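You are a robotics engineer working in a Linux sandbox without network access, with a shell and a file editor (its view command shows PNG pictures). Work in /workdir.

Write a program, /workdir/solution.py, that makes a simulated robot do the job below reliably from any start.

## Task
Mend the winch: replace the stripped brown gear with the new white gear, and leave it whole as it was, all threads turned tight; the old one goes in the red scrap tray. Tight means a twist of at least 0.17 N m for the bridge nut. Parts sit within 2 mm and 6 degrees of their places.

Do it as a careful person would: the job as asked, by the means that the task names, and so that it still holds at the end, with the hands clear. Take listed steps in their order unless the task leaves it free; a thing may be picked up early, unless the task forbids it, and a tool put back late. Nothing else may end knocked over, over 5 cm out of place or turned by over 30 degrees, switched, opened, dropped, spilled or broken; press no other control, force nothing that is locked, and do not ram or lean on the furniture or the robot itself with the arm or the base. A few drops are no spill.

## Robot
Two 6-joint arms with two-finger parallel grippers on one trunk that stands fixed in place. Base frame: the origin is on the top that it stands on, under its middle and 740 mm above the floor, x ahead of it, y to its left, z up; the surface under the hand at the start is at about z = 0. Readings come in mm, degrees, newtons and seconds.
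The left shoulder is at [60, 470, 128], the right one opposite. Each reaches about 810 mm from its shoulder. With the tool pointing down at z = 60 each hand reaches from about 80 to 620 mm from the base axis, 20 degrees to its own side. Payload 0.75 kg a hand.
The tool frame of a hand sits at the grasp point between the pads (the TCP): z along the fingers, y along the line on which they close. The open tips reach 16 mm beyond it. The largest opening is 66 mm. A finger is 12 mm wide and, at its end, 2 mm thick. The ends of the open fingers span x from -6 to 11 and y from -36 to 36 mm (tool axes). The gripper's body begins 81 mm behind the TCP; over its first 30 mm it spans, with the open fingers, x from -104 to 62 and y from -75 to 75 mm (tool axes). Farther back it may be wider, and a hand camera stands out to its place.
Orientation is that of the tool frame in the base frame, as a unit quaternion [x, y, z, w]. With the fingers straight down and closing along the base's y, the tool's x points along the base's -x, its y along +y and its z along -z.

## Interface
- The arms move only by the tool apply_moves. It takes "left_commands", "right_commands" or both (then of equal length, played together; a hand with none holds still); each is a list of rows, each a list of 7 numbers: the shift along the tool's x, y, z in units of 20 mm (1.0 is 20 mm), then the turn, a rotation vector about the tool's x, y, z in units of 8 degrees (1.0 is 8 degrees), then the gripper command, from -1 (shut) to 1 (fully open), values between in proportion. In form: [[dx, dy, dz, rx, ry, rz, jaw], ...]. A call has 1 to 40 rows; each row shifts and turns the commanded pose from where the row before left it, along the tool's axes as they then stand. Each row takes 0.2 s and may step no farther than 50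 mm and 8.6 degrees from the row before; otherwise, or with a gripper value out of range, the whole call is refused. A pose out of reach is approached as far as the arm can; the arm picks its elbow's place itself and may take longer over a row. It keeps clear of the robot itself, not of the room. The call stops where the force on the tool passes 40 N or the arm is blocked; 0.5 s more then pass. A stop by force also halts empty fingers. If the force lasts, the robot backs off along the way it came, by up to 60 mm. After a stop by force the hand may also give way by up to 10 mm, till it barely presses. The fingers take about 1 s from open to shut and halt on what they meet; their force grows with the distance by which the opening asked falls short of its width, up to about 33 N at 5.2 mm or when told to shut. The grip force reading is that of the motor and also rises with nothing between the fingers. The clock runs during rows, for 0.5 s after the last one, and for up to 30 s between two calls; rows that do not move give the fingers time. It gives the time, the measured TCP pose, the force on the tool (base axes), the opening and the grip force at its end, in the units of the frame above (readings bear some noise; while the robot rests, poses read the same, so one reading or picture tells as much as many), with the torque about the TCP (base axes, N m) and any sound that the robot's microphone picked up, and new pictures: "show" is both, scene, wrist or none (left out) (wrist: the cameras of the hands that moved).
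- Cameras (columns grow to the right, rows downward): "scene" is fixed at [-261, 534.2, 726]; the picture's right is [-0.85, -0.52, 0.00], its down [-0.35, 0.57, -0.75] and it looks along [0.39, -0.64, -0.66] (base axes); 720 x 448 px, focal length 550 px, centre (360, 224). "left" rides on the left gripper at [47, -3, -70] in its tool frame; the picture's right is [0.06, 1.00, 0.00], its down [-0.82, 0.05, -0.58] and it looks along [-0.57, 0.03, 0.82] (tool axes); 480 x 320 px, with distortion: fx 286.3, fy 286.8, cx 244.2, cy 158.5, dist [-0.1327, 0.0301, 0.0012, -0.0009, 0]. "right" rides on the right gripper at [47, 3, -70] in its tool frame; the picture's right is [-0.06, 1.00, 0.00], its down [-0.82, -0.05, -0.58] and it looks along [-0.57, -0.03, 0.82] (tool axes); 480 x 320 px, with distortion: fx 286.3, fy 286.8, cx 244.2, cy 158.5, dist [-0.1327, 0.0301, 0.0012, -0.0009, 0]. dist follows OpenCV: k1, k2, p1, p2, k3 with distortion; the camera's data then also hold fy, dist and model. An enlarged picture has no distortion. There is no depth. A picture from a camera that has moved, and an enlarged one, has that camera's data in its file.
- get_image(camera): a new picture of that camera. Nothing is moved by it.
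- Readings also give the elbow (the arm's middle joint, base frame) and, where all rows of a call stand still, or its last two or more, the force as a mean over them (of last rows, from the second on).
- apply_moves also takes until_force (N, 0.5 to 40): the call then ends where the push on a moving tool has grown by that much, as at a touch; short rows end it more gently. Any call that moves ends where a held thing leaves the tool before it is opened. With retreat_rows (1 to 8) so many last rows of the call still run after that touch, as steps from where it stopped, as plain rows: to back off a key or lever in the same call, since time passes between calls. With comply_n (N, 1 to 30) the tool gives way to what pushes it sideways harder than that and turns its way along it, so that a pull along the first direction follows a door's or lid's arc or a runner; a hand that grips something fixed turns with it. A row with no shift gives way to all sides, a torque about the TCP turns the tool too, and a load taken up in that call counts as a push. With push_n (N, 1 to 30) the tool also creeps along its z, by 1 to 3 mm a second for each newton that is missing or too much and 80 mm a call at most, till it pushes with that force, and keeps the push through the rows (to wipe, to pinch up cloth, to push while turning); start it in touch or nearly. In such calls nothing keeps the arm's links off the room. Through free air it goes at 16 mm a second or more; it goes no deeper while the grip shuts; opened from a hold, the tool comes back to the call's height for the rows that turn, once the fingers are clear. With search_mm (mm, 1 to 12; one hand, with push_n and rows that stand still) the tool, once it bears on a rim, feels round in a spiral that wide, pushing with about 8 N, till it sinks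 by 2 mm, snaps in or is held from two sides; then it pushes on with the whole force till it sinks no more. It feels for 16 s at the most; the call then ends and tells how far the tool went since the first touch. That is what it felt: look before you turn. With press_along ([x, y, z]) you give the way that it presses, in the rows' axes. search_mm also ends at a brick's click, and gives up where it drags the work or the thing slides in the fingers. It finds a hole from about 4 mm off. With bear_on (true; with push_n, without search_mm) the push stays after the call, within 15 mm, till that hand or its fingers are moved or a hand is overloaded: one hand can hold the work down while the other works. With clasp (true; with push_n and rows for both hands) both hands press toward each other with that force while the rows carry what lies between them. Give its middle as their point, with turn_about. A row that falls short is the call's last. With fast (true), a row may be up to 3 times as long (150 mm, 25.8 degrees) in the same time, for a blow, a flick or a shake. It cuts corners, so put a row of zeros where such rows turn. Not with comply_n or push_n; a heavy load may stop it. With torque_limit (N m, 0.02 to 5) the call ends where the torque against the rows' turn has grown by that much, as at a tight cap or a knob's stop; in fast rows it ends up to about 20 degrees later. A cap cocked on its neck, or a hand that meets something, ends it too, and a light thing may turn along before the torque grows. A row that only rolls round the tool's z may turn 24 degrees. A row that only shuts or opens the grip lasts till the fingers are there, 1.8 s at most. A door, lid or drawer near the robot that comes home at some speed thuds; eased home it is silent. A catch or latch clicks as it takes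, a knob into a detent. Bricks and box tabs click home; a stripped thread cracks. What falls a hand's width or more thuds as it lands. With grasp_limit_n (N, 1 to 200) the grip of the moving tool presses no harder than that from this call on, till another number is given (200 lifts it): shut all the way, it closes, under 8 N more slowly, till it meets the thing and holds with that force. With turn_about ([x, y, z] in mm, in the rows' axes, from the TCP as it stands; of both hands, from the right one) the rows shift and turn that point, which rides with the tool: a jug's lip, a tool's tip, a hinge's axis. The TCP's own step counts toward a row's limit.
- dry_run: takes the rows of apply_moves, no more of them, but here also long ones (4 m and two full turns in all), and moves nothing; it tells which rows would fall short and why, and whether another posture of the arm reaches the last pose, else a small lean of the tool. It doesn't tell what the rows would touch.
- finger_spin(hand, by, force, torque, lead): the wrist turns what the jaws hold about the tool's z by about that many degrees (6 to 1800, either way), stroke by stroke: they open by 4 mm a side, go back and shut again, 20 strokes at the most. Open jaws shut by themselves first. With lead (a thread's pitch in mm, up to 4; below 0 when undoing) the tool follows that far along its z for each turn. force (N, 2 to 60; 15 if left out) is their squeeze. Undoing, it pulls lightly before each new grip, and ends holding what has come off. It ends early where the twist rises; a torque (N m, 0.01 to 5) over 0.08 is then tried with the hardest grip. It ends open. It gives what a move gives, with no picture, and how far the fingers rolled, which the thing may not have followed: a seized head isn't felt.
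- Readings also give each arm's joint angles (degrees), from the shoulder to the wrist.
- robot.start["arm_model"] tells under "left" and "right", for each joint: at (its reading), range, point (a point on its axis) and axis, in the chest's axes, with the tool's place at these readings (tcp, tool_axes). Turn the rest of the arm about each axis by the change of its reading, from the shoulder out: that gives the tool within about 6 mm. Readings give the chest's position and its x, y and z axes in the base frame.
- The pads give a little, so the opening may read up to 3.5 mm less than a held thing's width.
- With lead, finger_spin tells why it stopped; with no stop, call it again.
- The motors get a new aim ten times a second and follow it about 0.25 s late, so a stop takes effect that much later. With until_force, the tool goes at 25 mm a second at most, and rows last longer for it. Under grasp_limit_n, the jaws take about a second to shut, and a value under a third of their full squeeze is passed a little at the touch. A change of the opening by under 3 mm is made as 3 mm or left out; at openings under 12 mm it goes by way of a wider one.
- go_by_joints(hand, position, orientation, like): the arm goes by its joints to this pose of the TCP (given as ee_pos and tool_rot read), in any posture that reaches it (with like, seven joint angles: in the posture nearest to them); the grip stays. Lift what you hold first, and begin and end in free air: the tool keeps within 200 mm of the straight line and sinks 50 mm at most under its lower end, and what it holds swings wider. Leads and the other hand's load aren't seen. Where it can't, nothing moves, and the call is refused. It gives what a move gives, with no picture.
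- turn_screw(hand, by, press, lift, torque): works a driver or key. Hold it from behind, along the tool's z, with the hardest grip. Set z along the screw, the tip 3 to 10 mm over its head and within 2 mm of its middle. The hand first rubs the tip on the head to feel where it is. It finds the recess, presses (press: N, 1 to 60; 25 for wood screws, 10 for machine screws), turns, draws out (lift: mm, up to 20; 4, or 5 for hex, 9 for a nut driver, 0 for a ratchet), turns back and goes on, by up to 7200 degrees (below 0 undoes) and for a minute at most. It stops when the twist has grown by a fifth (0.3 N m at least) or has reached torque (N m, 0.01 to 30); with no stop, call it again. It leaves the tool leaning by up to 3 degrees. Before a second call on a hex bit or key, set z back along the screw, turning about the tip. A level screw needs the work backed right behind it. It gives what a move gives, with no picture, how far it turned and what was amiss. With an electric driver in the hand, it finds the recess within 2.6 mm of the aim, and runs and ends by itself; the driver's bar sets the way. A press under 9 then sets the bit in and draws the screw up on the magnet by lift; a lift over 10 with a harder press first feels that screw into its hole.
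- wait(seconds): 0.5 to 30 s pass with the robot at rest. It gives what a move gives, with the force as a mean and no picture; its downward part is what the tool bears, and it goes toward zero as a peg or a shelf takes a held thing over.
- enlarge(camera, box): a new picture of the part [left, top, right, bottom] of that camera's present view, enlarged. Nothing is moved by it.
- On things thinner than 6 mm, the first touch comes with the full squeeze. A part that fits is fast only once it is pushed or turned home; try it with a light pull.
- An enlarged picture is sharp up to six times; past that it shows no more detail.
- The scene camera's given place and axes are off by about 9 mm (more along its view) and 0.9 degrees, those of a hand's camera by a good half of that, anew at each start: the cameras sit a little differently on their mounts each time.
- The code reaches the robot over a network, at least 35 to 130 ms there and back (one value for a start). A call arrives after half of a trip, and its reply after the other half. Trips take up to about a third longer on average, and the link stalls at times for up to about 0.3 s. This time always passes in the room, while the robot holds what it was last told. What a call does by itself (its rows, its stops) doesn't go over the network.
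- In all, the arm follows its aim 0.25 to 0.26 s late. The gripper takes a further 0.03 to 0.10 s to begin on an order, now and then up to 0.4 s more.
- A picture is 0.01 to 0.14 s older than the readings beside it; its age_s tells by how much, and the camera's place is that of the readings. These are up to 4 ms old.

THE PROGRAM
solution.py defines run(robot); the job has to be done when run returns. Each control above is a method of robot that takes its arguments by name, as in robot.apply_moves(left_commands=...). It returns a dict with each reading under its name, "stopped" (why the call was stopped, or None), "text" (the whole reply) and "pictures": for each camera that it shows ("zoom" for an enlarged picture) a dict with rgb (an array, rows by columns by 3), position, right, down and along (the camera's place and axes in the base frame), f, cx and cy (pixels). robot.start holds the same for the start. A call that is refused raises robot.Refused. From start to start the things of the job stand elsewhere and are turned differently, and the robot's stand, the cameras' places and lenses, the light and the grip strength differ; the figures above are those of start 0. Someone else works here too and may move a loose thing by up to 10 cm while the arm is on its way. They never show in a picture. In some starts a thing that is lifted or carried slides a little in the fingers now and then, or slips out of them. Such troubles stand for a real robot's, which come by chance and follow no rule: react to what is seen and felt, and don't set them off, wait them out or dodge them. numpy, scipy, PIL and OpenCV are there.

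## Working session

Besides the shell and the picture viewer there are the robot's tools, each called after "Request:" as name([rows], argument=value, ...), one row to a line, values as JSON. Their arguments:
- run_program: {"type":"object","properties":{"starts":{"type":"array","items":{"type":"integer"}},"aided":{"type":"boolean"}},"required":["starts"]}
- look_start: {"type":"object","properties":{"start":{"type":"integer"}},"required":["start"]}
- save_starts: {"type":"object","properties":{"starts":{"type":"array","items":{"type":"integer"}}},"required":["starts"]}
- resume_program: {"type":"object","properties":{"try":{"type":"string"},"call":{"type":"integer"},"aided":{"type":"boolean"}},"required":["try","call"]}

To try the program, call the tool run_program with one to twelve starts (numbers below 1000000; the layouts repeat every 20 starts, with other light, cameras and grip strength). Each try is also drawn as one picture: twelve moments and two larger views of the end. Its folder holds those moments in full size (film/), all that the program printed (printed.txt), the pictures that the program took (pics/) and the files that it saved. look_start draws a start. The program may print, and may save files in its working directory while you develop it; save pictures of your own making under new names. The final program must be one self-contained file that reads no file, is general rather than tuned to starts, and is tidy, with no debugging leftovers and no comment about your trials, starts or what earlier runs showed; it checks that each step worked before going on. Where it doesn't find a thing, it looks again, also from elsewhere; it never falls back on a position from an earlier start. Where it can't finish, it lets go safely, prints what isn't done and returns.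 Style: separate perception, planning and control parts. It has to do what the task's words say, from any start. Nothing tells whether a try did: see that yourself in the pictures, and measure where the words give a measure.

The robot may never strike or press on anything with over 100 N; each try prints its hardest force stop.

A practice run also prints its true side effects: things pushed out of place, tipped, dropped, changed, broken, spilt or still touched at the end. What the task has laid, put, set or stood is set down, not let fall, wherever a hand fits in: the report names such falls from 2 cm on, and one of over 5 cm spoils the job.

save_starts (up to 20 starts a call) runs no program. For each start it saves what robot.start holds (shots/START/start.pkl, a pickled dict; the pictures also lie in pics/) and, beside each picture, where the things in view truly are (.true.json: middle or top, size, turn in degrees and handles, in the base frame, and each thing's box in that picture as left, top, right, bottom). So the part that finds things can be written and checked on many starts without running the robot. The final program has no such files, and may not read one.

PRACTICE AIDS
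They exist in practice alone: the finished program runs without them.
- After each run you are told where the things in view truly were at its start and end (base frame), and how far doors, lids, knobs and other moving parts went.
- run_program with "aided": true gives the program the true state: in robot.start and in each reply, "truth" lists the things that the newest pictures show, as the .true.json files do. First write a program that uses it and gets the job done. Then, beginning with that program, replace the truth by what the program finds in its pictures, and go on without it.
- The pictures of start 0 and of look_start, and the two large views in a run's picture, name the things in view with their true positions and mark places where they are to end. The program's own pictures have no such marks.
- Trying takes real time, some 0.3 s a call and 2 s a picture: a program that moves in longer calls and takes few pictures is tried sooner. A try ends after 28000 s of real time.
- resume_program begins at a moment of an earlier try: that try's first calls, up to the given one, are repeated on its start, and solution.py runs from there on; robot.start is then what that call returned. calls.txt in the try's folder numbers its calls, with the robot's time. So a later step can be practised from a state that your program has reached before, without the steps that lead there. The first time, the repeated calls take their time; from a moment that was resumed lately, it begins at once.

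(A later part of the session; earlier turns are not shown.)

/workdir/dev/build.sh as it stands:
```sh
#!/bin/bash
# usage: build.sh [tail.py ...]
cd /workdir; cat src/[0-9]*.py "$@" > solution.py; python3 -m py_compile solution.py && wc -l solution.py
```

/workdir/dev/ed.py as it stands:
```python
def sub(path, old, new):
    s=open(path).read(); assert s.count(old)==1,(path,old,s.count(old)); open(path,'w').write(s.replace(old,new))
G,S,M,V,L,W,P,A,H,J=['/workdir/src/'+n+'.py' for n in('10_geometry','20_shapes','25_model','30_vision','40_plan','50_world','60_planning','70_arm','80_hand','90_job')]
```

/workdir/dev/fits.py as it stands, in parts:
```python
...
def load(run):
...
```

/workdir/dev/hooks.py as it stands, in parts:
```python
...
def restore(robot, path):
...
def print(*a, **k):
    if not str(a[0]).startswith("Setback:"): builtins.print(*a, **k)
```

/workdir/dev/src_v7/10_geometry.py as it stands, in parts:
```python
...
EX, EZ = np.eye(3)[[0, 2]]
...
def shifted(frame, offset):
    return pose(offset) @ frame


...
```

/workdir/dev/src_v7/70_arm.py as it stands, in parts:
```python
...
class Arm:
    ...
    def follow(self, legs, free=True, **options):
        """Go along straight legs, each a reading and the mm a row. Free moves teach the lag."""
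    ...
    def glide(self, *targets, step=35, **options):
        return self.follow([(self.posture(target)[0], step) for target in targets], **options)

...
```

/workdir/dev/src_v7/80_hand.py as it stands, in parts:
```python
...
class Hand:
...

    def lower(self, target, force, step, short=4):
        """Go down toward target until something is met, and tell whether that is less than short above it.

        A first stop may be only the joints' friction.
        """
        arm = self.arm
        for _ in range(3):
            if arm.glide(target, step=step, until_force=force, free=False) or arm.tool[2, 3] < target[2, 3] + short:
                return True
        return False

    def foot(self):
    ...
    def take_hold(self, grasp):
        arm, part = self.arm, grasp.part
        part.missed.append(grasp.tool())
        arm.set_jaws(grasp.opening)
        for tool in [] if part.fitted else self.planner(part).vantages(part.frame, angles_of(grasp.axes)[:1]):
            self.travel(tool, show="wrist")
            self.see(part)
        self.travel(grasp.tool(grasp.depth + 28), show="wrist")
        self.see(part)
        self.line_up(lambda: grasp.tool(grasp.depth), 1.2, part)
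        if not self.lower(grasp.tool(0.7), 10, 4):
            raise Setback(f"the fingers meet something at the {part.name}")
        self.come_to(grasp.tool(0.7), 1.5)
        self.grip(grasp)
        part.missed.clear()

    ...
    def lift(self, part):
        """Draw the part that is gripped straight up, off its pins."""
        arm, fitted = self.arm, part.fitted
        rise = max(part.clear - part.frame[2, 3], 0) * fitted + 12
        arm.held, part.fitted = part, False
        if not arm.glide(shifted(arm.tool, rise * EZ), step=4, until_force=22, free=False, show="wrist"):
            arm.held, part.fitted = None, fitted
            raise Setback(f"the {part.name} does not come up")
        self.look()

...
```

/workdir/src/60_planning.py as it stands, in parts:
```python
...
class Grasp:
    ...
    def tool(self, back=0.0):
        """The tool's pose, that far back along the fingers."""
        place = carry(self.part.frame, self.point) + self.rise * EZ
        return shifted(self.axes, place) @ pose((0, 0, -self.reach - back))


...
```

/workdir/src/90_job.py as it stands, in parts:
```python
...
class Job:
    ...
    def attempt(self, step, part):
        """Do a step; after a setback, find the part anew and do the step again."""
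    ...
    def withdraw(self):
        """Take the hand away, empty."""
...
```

```bash
cd /workdir; for s in 201 208; do echo ===== $s; n=$(grep -n "SETBACK.*tipped" runs/044_start$s/log.txt | head -1 | cut -d: -f1); sed -n "$((n-50)),$((n+2))p" runs/044_start$s/log.txt | grep -v "sight_winch\|merit\|fit_part" | cut -c1-170; done
```

```text
===== 201
      TRUTH bridge nut0 [186.0, -15.0, 98.0] 149.0 1
  [827] r tool [190.7 -14.2 113.9] tilt [0.2 0.4] yaw -165.7 lag [ 0.6  0.2  2.9 -0.4  0.2 -0.3] F [-0.8 -1.9  2.3] M [ 0.04  0.07 -0.1 ] w 23.4 32.8 
    fit#144 <genexpr> n=53 sup=0.66 [-0.2 -0.   0.3  0.   0.1  0. ] sd [0.2  0.11 0.39 0.29 0.29 0.5 ]
    fit#144 <genexpr> n=61 sup=0.57 [-2.8  0.1  4.  -0.4 -7.  -0. ] sd [0.37 0.15 0.58 0.88 1.39 1.  ]
      TRUTH bridge nut0 [183.0, -15.0, 98.0] 149.0 1
  [829] r tool [188.6 -14.  114. ] tilt [0.7 0.8] yaw -166.1 lag [-1.1  0.3  3.1  0.   0.6 -0.7] F [-0.4  1.4  3.4] M [-0.14  0.1  -0.16] w 23.4 32.9 
    fit#145 <genexpr> n=53 sup=0.66 [-0.2 -0.   0.3  0.   0.1 -0. ] sd [0.2  0.11 0.39 0.29 0.29 0.5 ]
    fit#145 <genexpr> n=51 sup=0.59 [ -5.3  -0.    6.4  -0.2 -17.3  -0. ] sd [0.28 0.15 0.58 0.88 1.18 1.  ]
      TRUTH bridge nut0 [185.0, -14.0, 94.0] 149.0 6
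  [830] r tool [189.4 -14.  110.9] tilt [0.7 0.6] yaw -165.9 lag [ 1.6 -0.3 16.6  0.1  0.4 -0.6] F [-1.5 -6.3 -3.6] M [ 0.23 -0.04  0.11] w 23.4 33.4 stopped in row 5 (ri
    fit#146 <genexpr> n=51 sup=0.55 [ 1.5  0.  -0.3 -0.  -0.1  0. ] sd [0.2  0.12 0.4  0.29 0.29 0.5 ]
    fit#146 <genexpr> n=49 sup=0.78 [ -2.3  -0.1   4.2  -0.1 -16.6   0. ] sd [0.21 0.14 0.46 0.85 0.98 1.  ]
   gap 4.5 [-4.  -0.9] 16.7
      TRUTH bridge nut0 [185.0, -14.0, 95.0] 149.0 6
  [832] r tool [189.6 -13.9 111.6] tilt [0.5 0.6] yaw -166.0 lag [ 0.1  0.   3.8 -0.2 -0.   0. ] F [-1.8 -6.7 -0.4] M [0.25 0.   0.  ] w 23.4 33.3 
      TRUTH bridge nut0 [185.0, -14.0, 93.0] -91.0 0
  [840] r tool [190.9 -14.3 109.2] tilt [-0.2 -0.5] yaw -45.6 lag [ 3.8 -0.7  2.8 -0.7 -0.3  0.2] F [ 2.  -0.3  3.2] M [-0.17  0.02  0.15] w 23.4 32.5 
      TRUTH bridge nut0 [184.0, -16.0, 99.0] -91.0 1
  [841] r tool [189.6 -16.4 114.9] tilt [-1.1  0.1] yaw -45.6 lag [ 2.5 -2.7 -5.4 -1.8  0.3  0.2] F [-0.2 -2.2 -4.2] M [ 0.07 -0.11  0.12] w 23.4 33.2 
== offer 
      TRUTH bridge nut0 [185.0, -15.0, 136.0] 126.0 1
  [850] r tool [187.5 -15.  153.3] tilt [-0.3  0. ] yaw 171.0 lag [  3.3   1.1  25.   -3.1  16.1 -22.7] F [ 4.  13.7  2.3] M [-0.07 -0.05 -0.09] w 23.4 33.0 
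      TRUTH bridge nut0 [185.0, -13.0, 122.0] 148.0 16
  [852] r tool [184.9 -14.  137.8] tilt [  4.3 -15.5] yaw -166.1 lag [ 1.3  0.7  8.1 -0.3  0.1  0. ] F [1.  0.9 3.8] M [-0.16  0.12  0.1 ] w 23.4 32.8 
    fit#147 <genexpr> n=49 sup=0.59 [-0.8 -0.1  1.2  0.  -0.1  0. ] sd [0.2  0.12 0.45 0.29 0.29 0.5 ]
    fit#147 <genexpr> n=45 sup=0.62 [-1.3 -0.1  2.5 -0.1 -1.3 -0. ] sd [0.25 0.14 0.52 0.94 1.4  0.99]
      TRUTH bridge nut0 [186.0, -15.0, 104.0] 149.0 16
  [854] r tool [185.8 -15.9 119.6] tilt [  4.8 -15.7] yaw -165.6 lag [-2.  -0.6  5.4 -0.3  0.2  0.8] F [ 0.  -3.6  1. ] M [0.08 0.07 0.11] w 23.4 32.7 
    fit#148 <genexpr> n=49 sup=0.61 [-0.7 -0.1  0.7  0.  -0.1  0. ] sd [0.2  0.12 0.49 0.3  0.29 0.5 ]
    fit#148 <genexpr> n=56 sup=0.59 [-1.3 -0.3  2.8  0.1  0.4  0.1] sd [0.23 0.13 0.52 0.83 1.15 0.99]
      TRUTH bridge nut0 [186.0, -13.0, 103.0] 148.0 16
  [856] r tool [184.7 -12.9 118.7] tilt [  4.5 -15.8] yaw -165.8 lag [-2.9  1.5  5.8 -0.5  0.1  0.9] F [-0.9  0.8  3.5] M [-0.19  0.1   0.07] w 23.4 33.4 
    fit#149 <genexpr> n=49 sup=0.61 [-0.7 -0.1 -0.3 -0.  -0.   0. ] sd [0.19 0.12 0.43 0.29 0.29 0.5 ]
    fit#149 <genexpr> n=48 sup=0.67 [-1.3 -0.2  2.6 -0.2 -1.5 -0. ] sd [0.23 0.13 0.5  0.89 1.12 0.99]
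      TRUTH bridge nut0 [186.0, -15.0, 101.0] 148.0 16
  [858] r tool [185.6 -14.8 116.4] tilt [  4.5 -15.6] yaw -166.2 lag [-2.7  0.7  4.9 -0.3  0.2  0.6] F [-0.4  1.3  3.7] M [-0.14  0.09  0.05] w 23.4 32.7 
    fit#150 <genexpr> n=50 sup=0.56 [-0.9 -0.1  1.3  0.  -0.1  0. ] sd [0.2  0.12 0.45 0.3  0.29 0.5 ]
    fit#150 <genexpr> n=58 sup=0.59 [-1.  -0.4  2.   0.7  3.7  0.2] sd [0.24 0.12 0.52 0.8  1.22 0.99]
      TRUTH bridge nut0 [187.0, -15.0, 104.0] 148.0 16
  [860] r tool [185.8 -15.2 118.9] tilt [  4.5 -15.7] yaw -166.1 lag [-2.2  0.4  5.6 -0.4  0.2  0.7] F [0.  1.2 3.3] M [-0.18  0.12  0.05] w 23.4 32.7 
    fit#151 <genexpr> n=50 sup=0.58 [-0.8 -0.1  1.1  0.  -0.1  0. ] sd [0.2  0.12 0.47 0.3  0.29 0.5 ]
    fit#151 <genexpr> n=60 sup=0.62 [-0.9 -0.4  1.9  0.6  3.9  0.2] sd [0.23 0.12 0.51 0.8  1.18 0.99]
SETBACK the near nut has tipped in the fingers
CHECKPOINT setback363 call 363 real 875s
== back_off
===== 208
      TRUTH bridge nut0 [237.0, -14.0, 116.0] 148.0 0
  [855] r tool [240.6 -16.1 130.2] tilt [-0.4  6.8] yaw -171.0 lag [ 2.9  0.4  6.5  0.2 -0.1 -0.4] F [0.7 1.3 3.1] M [-0.17 -0.03 -0.08] w 23.3 33.2 
    fit#149 <genexpr> n=53 sup=0.92 [-0.3  0.   0.4  0.   0.1 -0. ] sd [0.21 0.11 0.33 0.29 0.27 0.49]
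    fit#149 <genexpr> n=52 sup=0.98 [-0.1  0.   0.3  0.2  1.1 -0. ] sd [0.29 0.15 0.44 0.71 0.63 0.98]
      TRUTH bridge nut0 [234.0, -15.0, 100.0] 148.0 1
  [857] r tool [237.7 -17.7 113.4] tilt [-0.5  7.4] yaw -171.1 lag [-1.6  0.6  6.4  0.3  0.3 -0. ] F [-0.7  0.9  3.9] M [-0.03  0.11 -0.08] w 23.3 33.2 
    fit#150 <genexpr> n=52 sup=0.98 [-0.  -0.   0.2 -0.   0.1  0. ] sd [0.22 0.11 0.34 0.29 0.27 0.49]
    fit#150 <genexpr> n=52 sup=0.96 [ 0.3  0.  -0.2  0.2  1.4 -0. ] sd [0.3  0.15 0.45 0.71 0.63 0.98]
      TRUTH bridge nut0 [236.0, -14.0, 99.0] 148.0 1
  [859] r tool [239.7 -16.3 112.7] tilt [-0.5  7.2] yaw -171.2 lag [ 0.   0.7  6.8  0.3  0.2 -0.1] F [-1.1 -0.4  2.6] M [ 0.03  0.05 -0.02] w 23.3 33.0 
    fit#151 <genexpr> n=52 sup=0.92 [-0.1  0.   0.3  0.   0.1 -0. ] sd [0.21 0.11 0.33 0.29 0.27 0.49]
    fit#151 <genexpr> n=52 sup=0.96 [ 0.1  0.  -0.   0.3  1.3 -0. ] sd [0.29 0.15 0.44 0.71 0.62 0.98]
      TRUTH bridge nut0 [234.0, -12.0, 100.0] 149.0 1
  [861] r tool [238.  -14.9 113.5] tilt [-0.4  7.1] yaw -170.9 lag [-1.1  2.1  7.7  0.4  0.1  0. ] F [-0.3  1.2  3.4] M [-0.08  0.08 -0.12] w 23.3 33.3 
    fit#152 <genexpr> n=52 sup=0.92 [-0.2 -0.   0.4  0.   0.1 -0. ] sd [0.21 0.11 0.34 0.29 0.27 0.49]
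    fit#152 <genexpr> n=52 sup=0.94 [ 0.   0.   0.1  0.3  1.2 -0. ] sd [0.3  0.15 0.45 0.71 0.63 0.98]
      TRUTH bridge nut0 [234.0, -13.0, 99.0] 149.0 1
  [863] r tool [238.  -15.3 112.6] tilt [-0.5  7.1] yaw -171.1 lag [-1.3  2.3  7.4  0.4  0.1 -0.1] F [1.1 1.3 3.5] M [-0.09  0.13 -0.09] w 23.3 32.8 
    fit#153 <genexpr> n=52 sup=0.94 [-0.1 -0.   0.3  0.   0.1 -0. ] sd [0.21 0.11 0.33 0.29 0.27 0.49]
    fit#153 <genexpr> n=52 sup=0.96 [ 0.1  0.   0.1  0.3  1.1 -0. ] sd [0.29 0.15 0.45 0.71 0.63 0.98]
      TRUTH bridge nut0 [234.0, -15.0, 97.0] 148.0 1
  [865] r tool [237.9 -17.2 111. ] tilt [-0.9  7.1] yaw -171.2 lag [-1.4  0.6  6.   0.   0.1 -0.2] F [0.1 1.6 2.7] M [-0.09  0.11 -0.11] w 23.3 32.6 
    fit#154 <genexpr> n=52 sup=0.94 [-0.1  0.   0.3 -0.   0.1 -0. ] sd [0.22 0.11 0.34 0.29 0.27 0.49]
    fit#154 <genexpr> n=52 sup=0.98 [ 0.1  0.   0.1  0.3  1.2 -0. ] sd [0.3  0.15 0.46 0.71 0.63 0.98]
      TRUTH bridge nut0 [233.0, -13.0, 98.0] 148.0 1
  [867] r tool [237.2 -15.6 111.9] tilt [-0.4  7.4] yaw -171.3 lag [-2.2  1.9  6.4  0.3  0.3 -0.4] F [0.2 1.9 4. ] M [-0.06  0.1  -0.11] w 23.3 33.3 
    fit#155 <genexpr> n=52 sup=0.92 [-0.1  0.   0.3 -0.   0.1 -0. ] sd [0.22 0.11 0.34 0.29 0.27 0.49]
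    fit#155 <genexpr> n=52 sup=0.94 [ 0.   0.   0.1  0.3  1.2 -0. ] sd [0.3  0.15 0.45 0.71 0.63 0.98]
      TRUTH bridge nut0 [233.0, -14.0, 97.0] 149.0 1
  [869] r tool [236.9 -17.  110.5] tilt [-0.6  7.2] yaw -170.8 lag [-3.   0.7  4.9  0.3  0.2 -0. ] F [0.  2.4 3.3] M [-0.06  0.14 -0.1 ] w 23.3 33.0 
    fit#156 <genexpr> n=52 sup=0.90 [-0.1  0.   0.3 -0.   0.1 -0. ] sd [0.22 0.11 0.34 0.29 0.27 0.49]
    fit#156 <genexpr> n=52 sup=0.98 [ 0.1  0.  -0.   0.3  1.3 -0. ] sd [0.31 0.15 0.46 0.71 0.64 0.98]
      TRUTH bridge nut0 [233.0, -15.0, 100.0] 148.0 1
  [871] r tool [237.3 -17.7 113.3] tilt [-0.8  7.2] yaw -171.1 lag [-2.9 -0.3  6.9  0.   0.2 -0.2] F [-2.1 -3.1  2.1] M [ 0.05  0.06 -0.13] w 23.3 33.1 
    fit#157 <genexpr> n=52 sup=0.96 [-0.  -0.   0.2 -0.   0.1  0. ] sd [0.21 0.11 0.33 0.29 0.27 0.49]
    fit#157 <genexpr> n=52 sup=0.96 [ 0.3 -0.  -0.2  0.3  1.5 -0. ] sd [0.29 0.15 0.45 0.71 0.62 0.98]
      TRUTH bridge nut0 [236.0, -14.0, 101.0] 148.0 1
  [873] r tool [239.6 -16.1 114.2] tilt [-0.2  7.2] yaw -171.1 lag [-0.9  0.7  7.9  0.4  0.3 -0.2] F [0.  1.1 3.5] M [-0.06  0.1  -0.07] w 23.3 33.5 
    fit#158 <genexpr> n=52 sup=0.92 [-0.  -0.   0.2 -0.   0.1  0. ] sd [0.22 0.11 0.34 0.29 0.27 0.49]
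    fit#158 <genexpr> n=52 sup=0.96 [ 0.3  0.  -0.3  0.3  1.5 -0. ] sd [0.3  0.15 0.45 0.71 0.63 0.98]
SETBACK the near nut has tipped in the fingers
CHECKPOINT setback376 call 376 real 872s
== back_off
```

```bash
cd /workdir; python3 - <<'E'
import sys;sys.path.insert(0,'dev')
from ed import *
sub(H,'''    def lower(self, target, force, step, short=4):
        """Go down toward target until something is met, and tell whether that is less than short above it.

        A first stop may be only the joints' friction.
        """
        arm = self.arm
        for _ in range(3):
            if arm.glide(target, step=step, until_force=force, free=False) or arm.tool[2, 3] < target[2, 3] + short:
                return True
        return False
''','''    def feel_to(self, target, force, step, short=4):
        """Go up or down toward target until something is met, and tell whether that is less than short from it.

        A first stop may be only the joints' friction.
        """
        arm = self.arm
        for _ in range(3):
            if arm.glide(target, step=step, until_force=force, free=False) or abs(arm.tool - target)[2, 3] < short:
                return True
        return False
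''')
sub(H,'''        """Draw the part that is gripped straight up, off its pins."""
        arm, fitted = self.arm, part.fitted
''','''        """Draw the part that is gripped straight up, off its pins. One that does not come is put back."""
        arm, fitted, start = self.arm, part.fitted, self.arm.tool
''')
sub(H,'''        if not arm.glide(shifted(arm.tool, rise * EZ), step=4, until_force=22, free=False, show="wrist"):
''','''        if not self.feel_to(shifted(start, rise * EZ), 22, 4):
            self.feel_to(start, 10, 4)
''')
s=open(H).read().replace('self.lower(','self.feel_to(');open(H,'w').write(s)
E
grep -n "feel_to" src/*.py | awk '{print length($0), $0}' | cut -c1-170; grep CHECKPOINT runs/044_start212/log.txt
cat > dev/t_res.py <<'E'

def run(robot):
    job = restore(robot, "/workdir/runs/044_start212/cp_take_off_green_gear.pkl")
    job.attempt(job.scrap, job.world.parts["brown gear"]); job.withdraw(); print("done")
E
dev/build.sh dev/hooks.py dev/t_res.py
```

```text
71 src/80_hand.py:110:    def feel_to(self, target, force, step, short=4):
71 src/80_hand.py:135:        if not self.feel_to(grasp.tool(0.7), 10, 4):
81 src/80_hand.py:155:        if not self.feel_to(shifted(start, rise * EZ), 22, 4):
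57 src/80_hand.py:156:            self.feel_to(start, 10, 4)
137 src/80_hand.py:181:        if not (self.feel_to(shifted(down, 14 * EZ), 8, 5) and self.feel_to(shifted(down, -14 * EZ), 5, 2, short=22)):
119 src/80_hand.py:191:            self.feel_to(shifted(self.arm.tool, -(part.footing(self.foot())[2, 3] + 10) * EZ), 5, 3)
121 src/80_hand.py:212:        self.feel_to(shifted(planner.holding(over, yaw), (-rise - 10) * EZ), 5, 2.5, short=rise + 7.5)
CHECKPOINT survey call 15 real 150s
CHECKPOINT take_off drum call 29 real 183s
CHECKPOINT take_off far nut call 98 real 290s
CHECKPOINT take_off near nut call 172 real 396s
CHECKPOINT take_off bridge call 184 real 417s
CHECKPOINT take_off red gear call 197 real 445s
CHECKPOINT take_off green gear call 209 real 468s
CHECKPOINT setback226 call 226 real 525s
CHECKPOINT scrap brown gear call 263 real 637s
CHECKPOINT put_on white gear call 281 real 679s
CHECKPOINT put_on green gear call 301 real 717s
CHECKPOINT put_on red gear call 327 real 772s
CHECKPOINT put_on bridge call 347 real 808s
CHECKPOINT screw_on near nut call 414 real 954s
CHECKPOINT screw_on far nut call 485 real 1117s
CHECKPOINT put_on drum call 505 real 1162s
2123 solution.py
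```

Request:
resume_program(try="044_start212", call=209, aided=true)

```text
start 212: the program ran to its end; ended at 584 s after 37 calls; force stops 0; side effects: none; picture: runs/045_start212/film.png
truly, at the start (base frame, mm): white gear middle [265.0, -256.0, 20.0], turned 117.0 degrees; green gear middle [185.0, -100.0, 56.0], turned -90.0 degrees; red gear middle [185.0, -140.0, 72.0], turned -90.0 degrees; bearing bridge middle [185.0, -100.0, 76.0], turned -90.0 degrees; winch drum middle [185.0, -140.0, 92.0], turned -90.0 degrees; bridge nut middle [185.0, -14.0, 87.0], turned -90.0 degrees; bridge nut middle [185.0, -186.0, 87.0], turned -90.0 degrees; stripped brown gear middle [185.0, -60.0, 51.0], turned -90.0 degrees; scrap tray top [208.0, 156.0, 4.0], turned -66.0 degrees; leaflet middle [486.0, -111.0, 133.0], turned -89.0 degrees
truly, at the end (base frame, mm): white gear middle [265.0, -256.0, 20.0], turned 117.0 degrees; green gear middle [131.0, -238.0, 15.0], turned -107.0 degrees; red gear middle [290.0, -416.0, 21.0], turned -161.0 degrees; bearing bridge middle [19.0, -202.0, 4.0], turned -90.0 degrees; winch drum middle [67.0, -237.0, 11.0], turned -92.0 degrees; bridge nut middle [60.0, -164.0, 8.0], turned 45.0 degrees; bridge nut middle [251.0, -334.0, 8.0], turned -9.0 degrees; stripped brown gear middle [207.0, 151.0, 24.0], turned -61.0 degrees; scrap tray top [208.0, 156.0, 4.0], turned -66.0 degrees; red scrap tray middle [208.0, 156.0, 14.0], turned -66.0 degrees; leaflet middle [486.0, -111.0, 133.0], turned -89.0 degrees
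done
```

```bash
cd /workdir; grep -A14 "== lift" runs/045_start212/log.txt | grep -v "fit#" | cut -c1-210; echo; # how often lifts were stopped in the logged runs
for r in 036 040 041 044; do grep -A3 -h "== lift" runs/${r}_*/log.txt | grep -c "stopped in"; done; python3 - <<'E'
import pickle,glob,numpy as np,collections
C=collections.Counter();N=collections.Counter()
for f in sorted(glob.glob('/workdir/runs/044*/follow.pkl')+glob.glob('/workdir/runs/040*/follow.pkl')):
    with open(f,'rb') as h:
        while True:
            try:d=pickle.load(h)
            except EOFError:break
            k=(d['who'],d['by']);N[k]+=1;C[k]+=not d['ok']
for k in N:print(k,N[k],C[k])
E
```

```text
== lift brown gear
      TRUTH stripped brown gear [185.0, -60.0, 109.0] -88.0 0
  [528] l tool [188.6 -54.3 127.5] tilt [-0.1  0.1] yaw -90.5 lag [-1.3  0.5  2.3 -0.4  0.1 -0. ] F [-0.9  3.2 -1.2] M [-0.04 -0.06  0.05] w 12.8 32.7 stopped in row 16 (left hand): the force on the tool change
== set_down 
      TRUTH stripped brown gear [207.0, 149.0, 83.0] -61.0 0
  [532] l tool [211.1 157.2  95.8] tilt [-0.5  0. ] yaw -64.0 lag [-0.4 -2.7  4.3 -1.1 -0.3 -0.1] F [ 1.  -1.8  4.3] M [ 0.07  0.14 -0.07] w 12.8 32.9 
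      TRUTH stripped brown gear [206.0, 150.0, 44.0] -61.0 0
  [534] l tool [210.8 158.2  57.3] tilt [-0.1  0.1] yaw -64.2 lag [-1.3 -3.3  5.  -1.2 -0.2  0.1] F [ 0.2 -0.1  2.5] M [-0.13 -0.05  0.09] w 12.8 33.3 
      TRUTH stripped brown gear [207.0, 151.0, 24.0] -61.0 0

0
0
0
2
('glide', 'survey') 48 0
('glide', 'travel') 1818 0
('settle', 'line_up') 1197 0
('glide', 'lower') 887 354
('glide', 'lift') 352 1
('glide', 'let_go') 348 0
('settle', 'come_to') 542 0
('glide', 'back_off') 33 0
('glide', 'work_home') 85 38
```

```bash
cd /workdir; rm -f dev/t_res.py; dev/build.sh; python3 /tmp/unused.py; cat src/10_geometry.py src/25_model.py
```

```text
1982 solution.py
unused ['_', '__init__']
edges {'eye'}
import itertools

import cv2
import numpy as np
from scipy.optimize import least_squares
from scipy.spatial import ConvexHull
from scipy.spatial.transform import Rotation

# ============================================================================
# Geometry: poses are 4 x 4 matrices, lengths are mm, angles are degrees
# ============================================================================

EX, EZ = np.eye(3)[[0, 2]]


def unit(v):
    return v / np.maximum(np.linalg.norm(v, axis=-1, keepdims=True), 1e-9)


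def turn(vector):
    """Rotation matrix of a rotation vector."""
    return Rotation.from_rotvec(np.radians(vector)).as_matrix()


def turn_of(matrix):
    """Rotation vector of a rotation matrix."""
    return np.degrees(Rotation.from_matrix(matrix).as_rotvec())


def pose(position=(0, 0, 0), rotation=None):
    result = np.eye(4)
    result[:3, 3] = position
    if rotation is not None:
        result[:3, :3] = rotation
    return result


def upright(position, yaw=0.0):
    return pose(position, turn(EZ * yaw))


def inverse(frame):
    return pose(-frame[:3, :3].T @ frame[:3, 3], frame[:3, :3].T)


def carry(frame, points):
    return np.asarray(points, float) @ frame[:3, :3].T + frame[:3, 3]


def shifted(frame, offset):
    return pose(offset) @ frame


def twisted(frame, twist):
    """The frame shifted by twist[:3] and turned about its origin by twist[3:]."""
    return pose(frame[:3, 3] + twist[:3], turn(twist[3:]) @ frame[:3, :3])


def twist_between(start, end):
    return np.r_[end[:3, 3] - start[:3, 3], turn_of(end[:3, :3] @ start[:3, :3].T)]


def yaw_of(frame):
    return float(np.degrees(np.arctan2(frame[1, 0], frame[0, 0])))


def tilt_of(frame):
    return float(np.degrees(np.arccos(np.clip(frame[2, 2], -1, 1))))


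def wrapped(angle, period=360.0):
    return (angle + period / 2) % period - period / 2


def fingers_down(position, yaw, roll=0.0, pitch=0.0):
    """Tool pose with the camera looking toward yaw. The fingers point down, but for roll and pitch."""
    return pose(position, Rotation.from_euler("ZXY", [yaw, roll, pitch], degrees=True).as_matrix() * [-1, 1, -1])


def angles_of(tool):
    """The yaw, roll and pitch of a tool pose."""
    x, y, z = (tool[:3, :3] * [-1, 1, -1]).T
    return np.degrees([np.arctan2(-y[0], y[1]), np.arcsin(np.clip(y[2], -1, 1)), np.arctan2(-x[2], z[2])])


def above(position, height):
    return np.array([position[0], position[1], height], float)


def apart(first, second):
    """The level distance between two frames."""
    return float(np.linalg.norm(first[:2, 3] - second[:2, 3]))



# ============================================================================
# What the things look like. The winch's frame lies on the table under the
# middle pin, with y toward the first gear and x toward the motor's side.
# ============================================================================

TABLE, BLUE, METAL, BLACK = (180, 168, 138), (70, 88, 112), (200, 200, 198), (48, 48, 47)
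YELLOW, RED, GREEN, BROWN = (225, 180, 50), (170, 62, 55), (62, 125, 72), (130, 105, 72)
WHITE, BRASS, HOLE = (210, 206, 196), (165, 122, 40), (120, 120, 118)

TIP = np.array([2.5, 0.0, 16.0])
FINGER = np.array([(-5, 0, 0), (5, 0, 0), (5, 1.6, 0), (-5, 1.6, 0),
                   (-18.3, 3.7, -36), (18.3, 3.7, -36), (11.8, 18.1, -36), (-11.8, 18.1, -36)])
BODY = np.array([(x, y, -75) for x in np.linspace(-124, 74, 19) for y in np.linspace(-87, 87, 17)
                 if min(abs(x), abs(y)) < 45] + [(62, 0, -62)]
                + [(x, y, z) for x in (-45, 0, 45) for y in (-45, 0, 45) for z in (-150, -230)])


def both_fingers(points, opening):
    """Points of one finger, set on each side of the tool."""
    return [(points + [0, opening / 2, 0]) * [1, side, 1] + TIP for side in (-1, 1)]


def fingers(opening):
    """The ends of both fingers, in the tool's frame."""
    return [Hull(corners, [(0, 1), (0, 4), (2, 6)], BLACK) for corners in both_fingers(FINGER, opening)]


def finger_bulk(opening):
    """Corners of two convex lumps a finger that hold all of it that the hand's camera sees."""
    blade = np.array([(-5, 0, 0), (5, 0, 0), (5, 1.6, 0), (-27.2, 6.2, -60), (16.3, 6.2, -60), (16.3, 29, -60)])
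    root = np.array([(13, 3.7, -38), (13, 60, -38), (24, 5, -50), (24, 60, -50),
                     (24, 5, -66), (24, 60, -66), (-20, 6, -60), (-20, 60, -60)])
    return both_fingers(blade, opening) + both_fingers(root, opening)


def hand_points(opening):
    """Points on the fingers, and round the gripper's body and the wrist."""
    finger = np.concatenate([FINGER[:4] + share * (FINGER[4:] - FINGER[:4]) for share in np.linspace(0, 1.5, 7)])
    return np.concatenate([*both_fingers(finger, opening), BODY])


def mast_depth(points):
    """How deep points lie in the robot's mast, which leans backward from a broad foot."""
    x, y, z = points.T
    return np.max(np.interp(z, [60, 100, 150], [52, 33, 21]) - np.hypot(x + 0.24 * z, y))


BASE, BASE_MIDDLE, TRAY = (200, 100), pose((12.75, 0, 0)), (140, 110)
STUD_Y, STUD_TOP, THREAD_TOP, PITCH = 86.0, 87.0, 86.0, 1.0
PIN_TOP, STUB_TOP, KEY_TOP = 78.5, 64.5, 93.0
COLLAR = (6.7, 3.2)


def frame_solids():
    """The fixed parts of the winch."""
    solids = [Block([-37, -100, 0], [62.5, 100, 30], BLUE, fillet=2.5, corner=4, edges="t"),
              Block([-7.3, -118.2, 0], [32.7, 118.2, 2], METAL, corner=1, edges="t"),
              Cylinder(40.4, 40, 14.5, 31, 38.5, BRASS, ""), Cylinder(40.4, 40, 9.6, 31, 39.2, BRASS, "t")]
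    for y in (-STUD_Y, STUD_Y):
        solids += [Cylinder(0, y, 7, 30, 72, METAL), Cylinder(0, y, 2.95, 72, STUD_TOP - 1, HOLE, "s"),
                   Cylinder(0, y, 2.1, 80, STUD_TOP, METAL, "t")]
    for y, collar, top in ((40, 31, PIN_TOP), (0, 41, PIN_TOP), (-40, 51, STUB_TOP)):
        solids += [Cylinder(0, y, 6.9, 30, collar, BRASS), Cylinder(0, y, 2.95, collar, top - 2, HOLE, "s"),
                   Cylinder(0, y, 1.9, collar, top, METAL, "t")]
    return solids


def tray_solids():
    corner = np.array([TRAY[1] / 2, TRAY[0] / 2])
    sides = [sign * (corner - 4) * axis for axis in np.eye(2) for sign in (-1, 1)]
    return [Block([*-corner, 0], [*corner, 4], RED),
            *(Block([*(side - corner + abs(side)), 0], [*(side + corner - abs(side)), 28], RED) for side in sides)]


def gear_solids(colour, height):
    return [Cylinder(0, 0, 27.5, 0, 7.5, colour, ""), Cylinder(0, 0, 24.5, 0, 8, colour),
            Cylinder(0, 0, 14.5, 8, 19.5, colour, ""), Cylinder(0, 0, 7, 20, height, colour, "ts", 1.0)]


def output_gear_solids():
    return [Cylinder(0, 0, 27.5, 0, 7.5, RED, ""), Cylinder(0, 0, 24.5, 0, 8, RED),
            Cylinder(0, 0, 11, 8, 19.8, RED, "tb", 1.5), Cylinder(0, 0, 8.1, 20, 29.8, RED, "t", 1.5),
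            Cylinder(0, 0, 6.8, 30, 42, RED, "")]


def bridge_solids():
    return [Block([-15, -100, 0], [15, 100, 8], METAL, corner=8), Cylinder(0, -40, 8.25, 7, 8.01, HOLE, "t"),
            *(Cylinder(0, y, 3.2, 7, 8.01, HOLE, "t") for y in (-STUD_Y, 0, 40, STUD_Y))]


def drum_solids():
    return [Cylinder(0, 0, 19, 19, 22, YELLOW), Cylinder(0, 0, 15, 3, 19, YELLOW, "s"),
            Cylinder(0, 0, 19, 0, 3, YELLOW), Cylinder(0, 0, 6.4, -0.01, 1, BRASS, "b", 1.0)]


def nut_solids():
    radius, height = COLLAR
    return [Cylinder(0, 0, 12.1, height, 14.8, BLACK, step=1.5), Cylinder(0, 0, radius, 0, height, BLACK, "b", 1.0)]


class Part:
    """A part of the winch and where it is believed to be. Its frame lies in the middle of its foot.

    tone: the class of its colour; size: its length (0 if it is round), breadth and height;
    seat: its foot in the winch's frame; clear: the height of its foot when just off its pins;
    width: what the fingers take hold of; tips: how high above its foot the fingertips go;
    rests: the tilts at which it can lie still; flip: the turn after which it looks much the same.
    """

    def __init__(self, name, solids, tone, size, seat, clear, width, tips):
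        self.name, self.solids, self.tone = name, solids, tone
        self.length, self.breadth, self.height = size
        self.seat, self.clear, self.width, self.tips = pose(seat), clear, width, tips
        self.threaded = name.endswith("nut")
        self.middle = solids[0].corners.mean(0) if name.endswith(("nut", "gear")) else EZ * self.height / 2
        self.corners = np.concatenate([solid.corners for solid in solids])
        heights = np.array([carry(self.resting(np.eye(4), tilt), self.middle)[2] for tilt in range(-1, 182)])
        self.rests = [0] if self.length else np.flatnonzero(heights[1:-1] < np.minimum(heights[:-2], heights[2:]))
        self.flip = pose(self.middle, turn(180 * (EZ if self.length else EX))) @ pose(-self.middle)
        self.swing = {"bridge": 0.8, "drum": 18.0}.get(name, 6.0)
        self.frame, self.fitted, self.gripped, self.in_hand, self.missed = None, False, None, None, []
        self.aims = itertools.cycle((0.3, 1.0, -0.4))

    @property
    def standing(self):
        return tilt_of(self.frame) < 8

    @property
    def square(self):
        """Whether its axis lies along the fingers that hold it."""
        return tilt_of(self.in_hand) > 174

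    def footing(self, frame):
        """The upright frame under its middle that is level with its lowest point."""
        return upright(above(carry(frame, self.middle), carry(frame, self.corners)[:, 2].min()), yaw_of(frame))

    def sunk(self, frame):
        """How much deeper it would lie in the table than an error of sight explains."""
        return max(-self.footing(frame)[2, 3] - 6, 0)

    def resting(self, place, tilt):
        """Its frame when it lies on a place with that tilt."""
        frame = pose(rotation=turn(tilt * EX))
        return place @ inverse(self.footing(frame)) @ frame


def make_parts():
    parts = [Part("drum", drum_solids(), "yellow", (0, 38, 22), (0, -40, 81), KEY_TOP, 38, 8),
             Part("far nut", nut_solids(), "black", (0, 25, 15), (0, -STUD_Y, 80), STUD_TOP, 25, 5.5),
             Part("near nut", nut_solids(), "black", (0, 25, 15), (0, STUD_Y, 80), STUD_TOP, 25, 5.5),
             Part("bridge", bridge_solids(), "grey", (200, 30, 8), (0, 0, 72), KEY_TOP, 30, 1.5),
             Part("red gear", output_gear_solids(), "red", (0, 58, 42), (0, -40, 51), STUB_TOP, 22, 11),
             Part("green gear", gear_solids(GREEN, 30), "green", (0, 58, 30), (0, 0, 41), PIN_TOP, 14, 23),
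             Part("brown gear", gear_solids(BROWN, 40), "brown", (0, 58, 40), (0, 40, 31), PIN_TOP, 14, 24),
             Part("white gear", gear_solids(WHITE, 40), "white", (0, 58, 40), (0, 40, 31), PIN_TOP, 14, 24)]
    return {part.name: part for part in parts}
```

```bash
cd /workdir; cat src/20_shapes.py src/30_vision.py
```

```text
# ============================================================================
# Shapes: simple solids that give their edges and can be hit by rays
# ============================================================================

SKIN = 0.2


def slab(origin, rays, low, high):
    """Ray parameters at which rays enter and leave the range low..high of one axis."""
    rays = np.where(np.abs(rays) < 1e-9, 1e-9, rays)
    a, b = (low - origin) / rays, (high - origin) / rays
    return np.minimum(a, b), np.maximum(a, b)


def line_samples(start, end, step):
    start, end = np.asarray(start, float), np.asarray(end, float)
    count = max(2, int(np.linalg.norm(end - start) / step))
    share = (np.arange(count)[:, None] + 0.5) / count
    return start + share * (end - start), np.tile(unit(end - start), (count, 1))


def ring(count):
    angle = np.arange(count) * 2 * np.pi / count
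    return np.c_[np.cos(angle), np.sin(angle), np.zeros(count)]


class Cylinder:
    """An upright cylinder. Its edges are any of t(op rim), b(ottom rim) and s(ides)."""

    def __init__(self, x, y, radius, low, high, colour, edges="tbs", step=2.0):
        self.centre, self.radius, self.low, self.high = np.array([x, y], float), radius, low, high
        self.colour, self.kinds, self.step = colour, edges, step
        self.corners = np.concatenate([[x, y, z] + radius * ring(16) for z in (low, high)])

    def hit(self, origin, rays):
        x, y = origin[..., 0] - self.centre[0], origin[..., 1] - self.centre[1]
        a = np.maximum(rays[..., 0] ** 2 + rays[..., 1] ** 2, 1e-12)
        b = rays[..., 0] * x + rays[..., 1] * y
        square = b * b - a * (x * x + y * y - (self.radius - SKIN) ** 2)
        root = np.sqrt(np.maximum(square, 0))
        enter, leave = slab(origin[..., 2], rays[..., 2], self.low, self.high - SKIN)
        enter, leave = np.maximum(enter, (-b - root) / a), np.minimum(leave, (root - b) / a)
        return np.where((square > 0) & (enter < leave) & (enter > 0), enter, np.inf)

    def edges(self, eye):
        radial = ring(max(14, int(2 * np.pi * round(self.radius) / self.step)))
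        for kind, z in (("t", self.high), ("b", self.low)):
            if kind in self.kinds:
                yield np.r_[self.centre, z] + self.radius * radial, np.cross(EZ, radial)
        offset = eye[:2] - self.centre
        if "s" in self.kinds:
            spread = np.arccos(min(1.0, self.radius / max(np.linalg.norm(offset), 1e-6)))
            for side in np.arctan2(offset[1], offset[0]) + np.array([-spread, spread]):
                foot = self.centre + self.radius * np.array([np.cos(side), np.sin(side)])
                yield line_samples([*foot, self.low], [*foot, self.high], self.step)


class Block:
    """A box whose top edges are rounded by fillet and whose corners are left out over corner."""

    def __init__(self, low, high, colour, fillet=0.0, corner=2.0, edges="tb", step=3.0):
        self.low, self.high = np.array(low, float), np.array(high, float)
        self.colour, self.fillet, self.corner, self.kinds, self.step = colour, fillet, corner, edges, step
        self.corners = np.where(np.indices((2, 2, 2)).reshape(3, -1).T, self.high, self.low)

    def hit(self, origin, rays):
        skin = SKIN + 0.3 * self.fillet
        enter, leave = slab(origin, rays, self.low + [skin, skin, 0], self.high - skin)
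        enter, leave = enter.max(-1), leave.min(-1)
        return np.where((enter < leave) & (enter > 0), enter, np.inf)

    def edges(self, eye):
        for axis in (0, 1):
            for sign, place in ((-1, self.low[axis]), (1, self.high[axis])):
                outward = sign * np.eye(3)[axis]
                start, end = self.low + self.corner, self.high - self.corner
                start[axis] = end[axis] = place
                facing = sign * (eye[axis] - place) > 0
                if facing and "b" in self.kinds:
                    start[2] = end[2] = self.low[2]
                    yield line_samples(start, end, self.step)
                if "t" in self.kinds and not (facing and self.fillet):
                    start[2] = end[2] = self.high[2]
                    points, along = line_samples(start, end, self.step)
                    points -= self.fillet * (outward + EZ)
                    normal = unit(np.cross(along, eye - points))
                    yield points + self.fillet * normal * np.sign(normal @ (outward + EZ))[:, None], along


class Hull:
    """A convex solid, with edges between the listed pairs of its corners."""

    def __init__(self, corners, pairs, colour, step=1.0):
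        self.corners, self.pairs, self.colour, self.step = np.array(corners, float), pairs, colour, step
        self.faces = ConvexHull(self.corners).equations

    def hit(self, origin, rays):
        closing = rays @ self.faces[:, :3].T
        closing = np.where(np.abs(closing) < 1e-9, 1e-9, closing)
        distance = -(self.faces[:, :3] @ origin + self.faces[:, 3] + SKIN) / closing
        enter = np.where(closing < 0, distance, -np.inf).max(1)
        leave = np.where(closing > 0, distance, np.inf).min(1)
        return np.where((enter < leave) & (enter > 0), enter, np.inf)

    def edges(self, eye):
        for a, b in self.pairs:
            yield line_samples(self.corners[a], self.corners[b], self.step)


class Placed:
    """A solid that is set into another frame."""

    def __init__(self, solid, frame):
        self.solid, self.frame, self.back, self.colour = solid, frame, inverse(frame), solid.colour

    def hit(self, origin, rays):
        return self.solid.hit(carry(self.back, origin), rays @ self.frame[:3, :3])

    def edges(self, eye):
        for points, along in self.solid.edges(carry(self.back, eye)):
            yield carry(self.frame, points), along @ self.frame[:3, :3].T


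# ============================================================================
# Perception: pictures, and the fitting of shapes to their edges
# ============================================================================

def camera_pose(data):
    axes = np.c_[data["right"], data["down"], data["along"]]
    return pose(data["position"], Rotation.from_matrix(axes).as_matrix())


class Picture:
    """A picture with its lens. Points are given in the camera's frame."""

    def __init__(self, data):
        self.rgb = np.asarray(data["rgb"]).astype(np.float32)
        self.smooth = cv2.GaussianBlur(self.rgb, (0, 0), 0.7)
        self.size = np.array(self.rgb.shape[1::-1])
        self.focal = np.array([data["f"], data.get("fy", data["f"])], float)
        self.centre = np.array([data["cx"], data["cy"]], float) - 0.5
        self.distortion = np.array(data.get("dist", np.zeros(5)), float)
        self.covered = np.zeros(self.rgb.shape[:2], np.uint8)

    def project(self, points):
        plane = points[..., :2] / np.maximum(points[..., 2:], 1.0)
        x, y = plane[..., 0], plane[..., 1]
        k1, k2, p1, p2, k3 = self.distortion
        r2 = np.minimum(x * x + y * y, 2.0)
        gain = 1 + r2 * (k1 + r2 * (k2 + r2 * k3))
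        bent = np.stack([x * gain + 2 * p1 * x * y + p2 * (r2 + 2 * x * x),
                         y * gain + p1 * (r2 + 2 * y * y) + 2 * p2 * x * y], -1)
        return bent * self.focal + self.centre

    def rays(self, pixels):
        pixels = np.asarray(pixels, float)
        rays = np.concatenate([(pixels - self.centre) / self.focal, np.ones_like(pixels[..., :1])], -1)
        if self.distortion.any():
            for _ in range(8):
                rays[..., :2] += (pixels - self.project(rays)) / self.focal
        return unit(rays)

    def shows(self, pixels, margin=2):
        """Which pixels lie in the picture and are not covered by the fingers."""
        inside = ((pixels >= margin) & (pixels <= self.size - 1 - margin)).all(-1)
        index = np.clip(np.rint(pixels), 0, self.size - 1).astype(int)
        return inside & (self.covered[index[..., 1], index[..., 0]] == 0)

    def cover(self, lumps):
        """Mark as covered what lies behind these convex lumps."""
        for lump in lumps:
            a, b = np.triu_indices(len(lump), 1)
            points = (lump[a] + np.linspace(0, 1, 12)[:, None, None] * (lump[b] - lump[a])).reshape(-1, 3)
            points = points[(points[:, 2] > 8) & (np.linalg.norm(points[:, :2], axis=1) < 1.4 * points[:, 2])]
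            if len(points) > 2:
                cv2.fillConvexPoly(self.covered, cv2.convexHull(np.rint(self.project(points)).astype(np.int32)), 1)
        self.covered = cv2.dilate(self.covered, np.ones((5, 5), np.uint8))

    def sample(self, pixels, image=None):
        """Values at a two-dimensional array of pixels."""
        image = self.smooth if image is None else image
        return cv2.remap(image, pixels.astype(np.float32), None, cv2.INTER_LINEAR, borderMode=cv2.BORDER_REPLICATE)


def cast(bodies, rays):
    """Distance to and colour of what each ray from the camera meets first.

    A body is a pair: its solids and its pose in the camera's frame.
    """
    depth = np.full(len(rays), np.inf)
    colour = np.tile(np.array(TABLE, float), (len(rays), 1))
    for solids, frame in bodies:
        eye, local = inverse(frame)[:3, 3], rays @ frame[:3, :3]
        for solid in solids:
            distance = solid.hit(eye, local)
            nearer = distance < depth
            if nearer.any():
                depth[nearer], colour[nearer] = distance[nearer], solid.colour
    return depth, colour


class Outline:
    """The edge points of a body that a picture should show, with the colour step across each."""

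    def __init__(self, picture, solids, frame, others=()):
        eye = inverse(frame)[:3, 3]
        points, along = map(np.concatenate, zip(*(edge for solid in solids for edge in solid.edges(eye))))
        seen = carry(frame, points)
        pixels = picture.project(seen)
        tangent = picture.project(carry(frame, points + 0.2 * along)) - pixels
        normal = unit(tangent)[:, ::-1] * [1, -1]
        bodies = [(solids, frame), *others]
        distance = np.linalg.norm(seen, axis=1)
        keep = (seen[:, 2] > 20) & picture.shows(pixels) & (cast(bodies, unit(seen))[0] > distance - 0.3)
        keep &= np.linalg.norm(tangent, axis=1) * distance > 0.05 * picture.focal[0]
        aside = normal * (0.7 * picture.focal[0] / distance)[:, None]
        before, after = (cast(bodies, picture.rays(pixels + side * aside))[1] for side in (-1, 1))
        self.points, self.pixels, self.normal = points[keep], pixels[keep], normal[keep]
        self.step = np.log((after[keep] + 15) / (before[keep] + 15))

    def response(self, gradient):
        """How well relative colour gradients (point, place, channel) agree with the expected steps."""
        step_light = self.step.mean(1)
        step_hue = self.step - step_light[:, None]
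        size = np.linalg.norm(step_hue, axis=1)
        light = gradient.mean(-1)
        hue = np.einsum("npc,nc->np", gradient, unit(step_hue))
        signed = light * np.sign(step_light)[:, None]
        light = np.where((np.abs(step_light) > 0.9)[:, None], np.maximum(signed, 0), np.abs(light))
        trust = np.clip(size / 0.4, 0, 1)[:, None]
        return np.maximum(0, 1.5 * trust * hue + (1 - 0.6 * trust) * light)

    def profiles(self, picture, reach):
        """Edge response along each point's normal, at whole pixels from -reach to reach."""
        offsets = np.arange(-reach - 1, reach + 2)
        line = self.pixels[:, None] + offsets[None, :, None] * self.normal[:, None]
        tangent = self.normal[:, None, ::-1] * [1, -1]
        colours = sum(picture.sample(line + k * tangent) for k in (-1.2, 0, 1.2)) / 3
        level = cv2.blur(colours, (7, 1), borderType=cv2.BORDER_REPLICATE)[:, 1:-1] + 20
        response = self.response((colours[:, 2:] - colours[:, :-2]) / level)
        return response * picture.shows(line[:, 1:-1], 1)


def edge_peaks(response, count=4):
    """Places (in pixels from the middle) and strengths of the best few maxima of each profile."""
    left, middle, right = response[:, :-2], response[:, 1:-1], response[:, 2:]
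    peaks = np.where((middle >= left) & (middle > right) & (left > 0) & (right > 0), middle, 0)
    order = np.argsort(-peaks, axis=1)[:, :count]
    left, middle, right, peaks = (np.take_along_axis(a, order, 1) for a in (left, middle, right, peaks))
    fine = 0.5 * (right - left) / np.maximum(2 * middle - left - right, 1e-6)
    return order + 1 - response.shape[1] // 2 + np.clip(fine, -0.5, 0.5), peaks


class Fit:
    """The pose of a body that best explains a picture's edges.

    The guess may be wrong by a shift and a turn in the axes of pivot, with the spreads in sigma.
    support is the share of the expected edge points that were found; covariance is the doubt that is left.
    """

    def __init__(self, picture, solids, guess, pivot, sigma, others=(), search=True):
        self.picture, self.solids, self.guess, self.pivot, self.others = picture, solids, guess, pivot, others
        self.sigma = np.array(sigma, float)
        self.twist, self.covariance = np.zeros(6), np.diag(self.sigma ** 2)
        self.support, self.count = 0.0, 0
        for breadth in (1.0, 0.35) if search else ():
            self.search(breadth)
        for widths in ((2.5, 1.8, 1.3), (1.5, 1.0, 0.8, 0.7)):
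            self.refine(widths)

    def moved(self, twist):
        return self.pivot @ twisted(np.eye(4), twist) @ inverse(self.pivot) @ self.guess

    @property
    def frame(self):
        return self.moved(self.twist)

    @property
    def evidence(self):
        """By how many the edge points that were found outnumber those that were not."""
        return self.count * (2 * self.support - 1)

    def linearise(self):
        """The outline at the present pose, and how far each part of a twist moves its points."""
        outline = Outline(self.picture, self.solids, self.frame, self.others)
        self.count = len(outline.points)
        moves = [self.picture.project(carry(self.moved(self.twist + 0.05 * e), outline.points)) - outline.pixels
                 for e in np.eye(6)]
        return outline, np.einsum("kni,ni->nk", np.array(moves), outline.normal) / 0.05

    def search(self, breadth):
        """Move to the best of many random twists, narrowing in on it."""
        outline, slope = self.linearise()
        if self.count < 12:
            return
        spread = breadth * self.sigma
        reach = int(np.clip(2.6 * np.percentile(np.linalg.norm(slope * spread, axis=1), 80), 5, 70))
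        response = outline.profiles(self.picture, reach)
        response = (response / (response + 0.12)).astype(np.float32)
        rows = np.arange(self.count)[::max(1, self.count // 220)]
        random = np.random.default_rng(0)
        best = np.zeros((1, 6))
        for share in (1.0, 0.5, 0.3, 0.15, 0.08):
            blur = max(0.7, 0.1 * share * reach)
            table = cv2.GaussianBlur(cv2.dilate(response, np.ones((1, 2 * int(blur / 2) + 1))), (0, 1), blur)
            trials = best[random.integers(len(best), size=2500)] + random.normal(size=(2500, 6)) * spread * share
            trials[:len(best)] = best
            place = np.clip(np.rint(trials @ slope[rows].T).astype(int) + reach, 0, 2 * reach)
            score = table[rows, place].mean(1) - 0.003 * (((trials + self.twist) / self.sigma) ** 2).sum(1)
            best = trials[np.argsort(-score)[:max(1, int(60 * share))]]
        self.twist = self.twist + best[0]

    def refine(self, widths):
        """Least squares on the nearest strong edges, with a window that narrows."""
        outline, slope = self.linearise()
        if self.count < 12:
            self.support = 0.0
            return
        places, strengths = edge_peaks(outline.profiles(self.picture, 7))
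        strengths = strengths ** 2 / (strengths ** 2 + 0.07 ** 2)
        change, rows = np.zeros(6), np.arange(self.count)
        for width in np.repeat(widths, 2):
            misfit = places - (slope @ change)[:, None]
            merit = strengths * np.exp(-0.5 * (misfit / width) ** 2)
            choice = merit.argmax(1)
            weight = merit[rows, choice]
            information = (slope.T * weight) @ slope + np.diag(self.sigma ** -2.0)
            pull = slope.T @ (weight * misfit[rows, choice]) - (self.twist + change) / self.sigma ** 2
            change = change + np.linalg.solve(information, pull)
        self.twist = self.twist + change
        self.covariance = np.linalg.inv(information)
        self.support = float(np.mean(weight > 0.15))
```

```bash
cd /workdir; python3 - <<'E'
import sys;sys.path.insert(0,'dev')
from ed import *
s=open(G).read()
open(G,'w').write('''"""Mend the winch: take it apart, scrap the brown gear, and build it up again with the white one.

Perception fits the shapes of the things to the pictures of the hands' cameras, planning chooses grasps, routes
and resting places, and control brings the soft arms there and checks each step by sight and feel.
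"""

'''+s)
E
dev/build.sh; python3 /tmp/unused.py; rm -rf dev/src_v8; cp -r src dev/src_v8; cp solution.py dev/solution_v8.py; grep -n -i -E "truth|open\(|pickle|debug|trial|start [0-9]" solution.py | head
```

```text
1988 solution.py
unused ['__init__', '_']
edges {'eye'}
564:            trials = best[random.integers(len(best), size=2500)] + random.normal(size=(2500, 6)) * spread * share
565:            trials[:len(best)] = best
566:            place = np.clip(np.rint(trials @ slope[rows].T).astype(int) + reach, 0, 2 * reach)
567:            score = table[rows, place].mean(1) - 0.003 * (((trials + self.twist) / self.sigma) ** 2).sum(1)
568:            best = trials[np.argsort(-score)[:max(1, int(60 * share))]]
765:        trials = best[random.integers(len(best), size=100 + 60 * np.count_nonzero(swing))] @ middle
766:        spread = random.normal(size=(len(trials), 6)) * random.uniform(0.3, 1, (len(trials), 1)) * share
767:        trials[:, :3, 3] += spread[:, :3] * shift
768:        trials[:, :3, :3] = turn(spread[:, 3:] * swing * share ** 0.5) @ trials[:, :3, :3]
769:        trials = np.concatenate([best, trials @ inverse(middle)])
```

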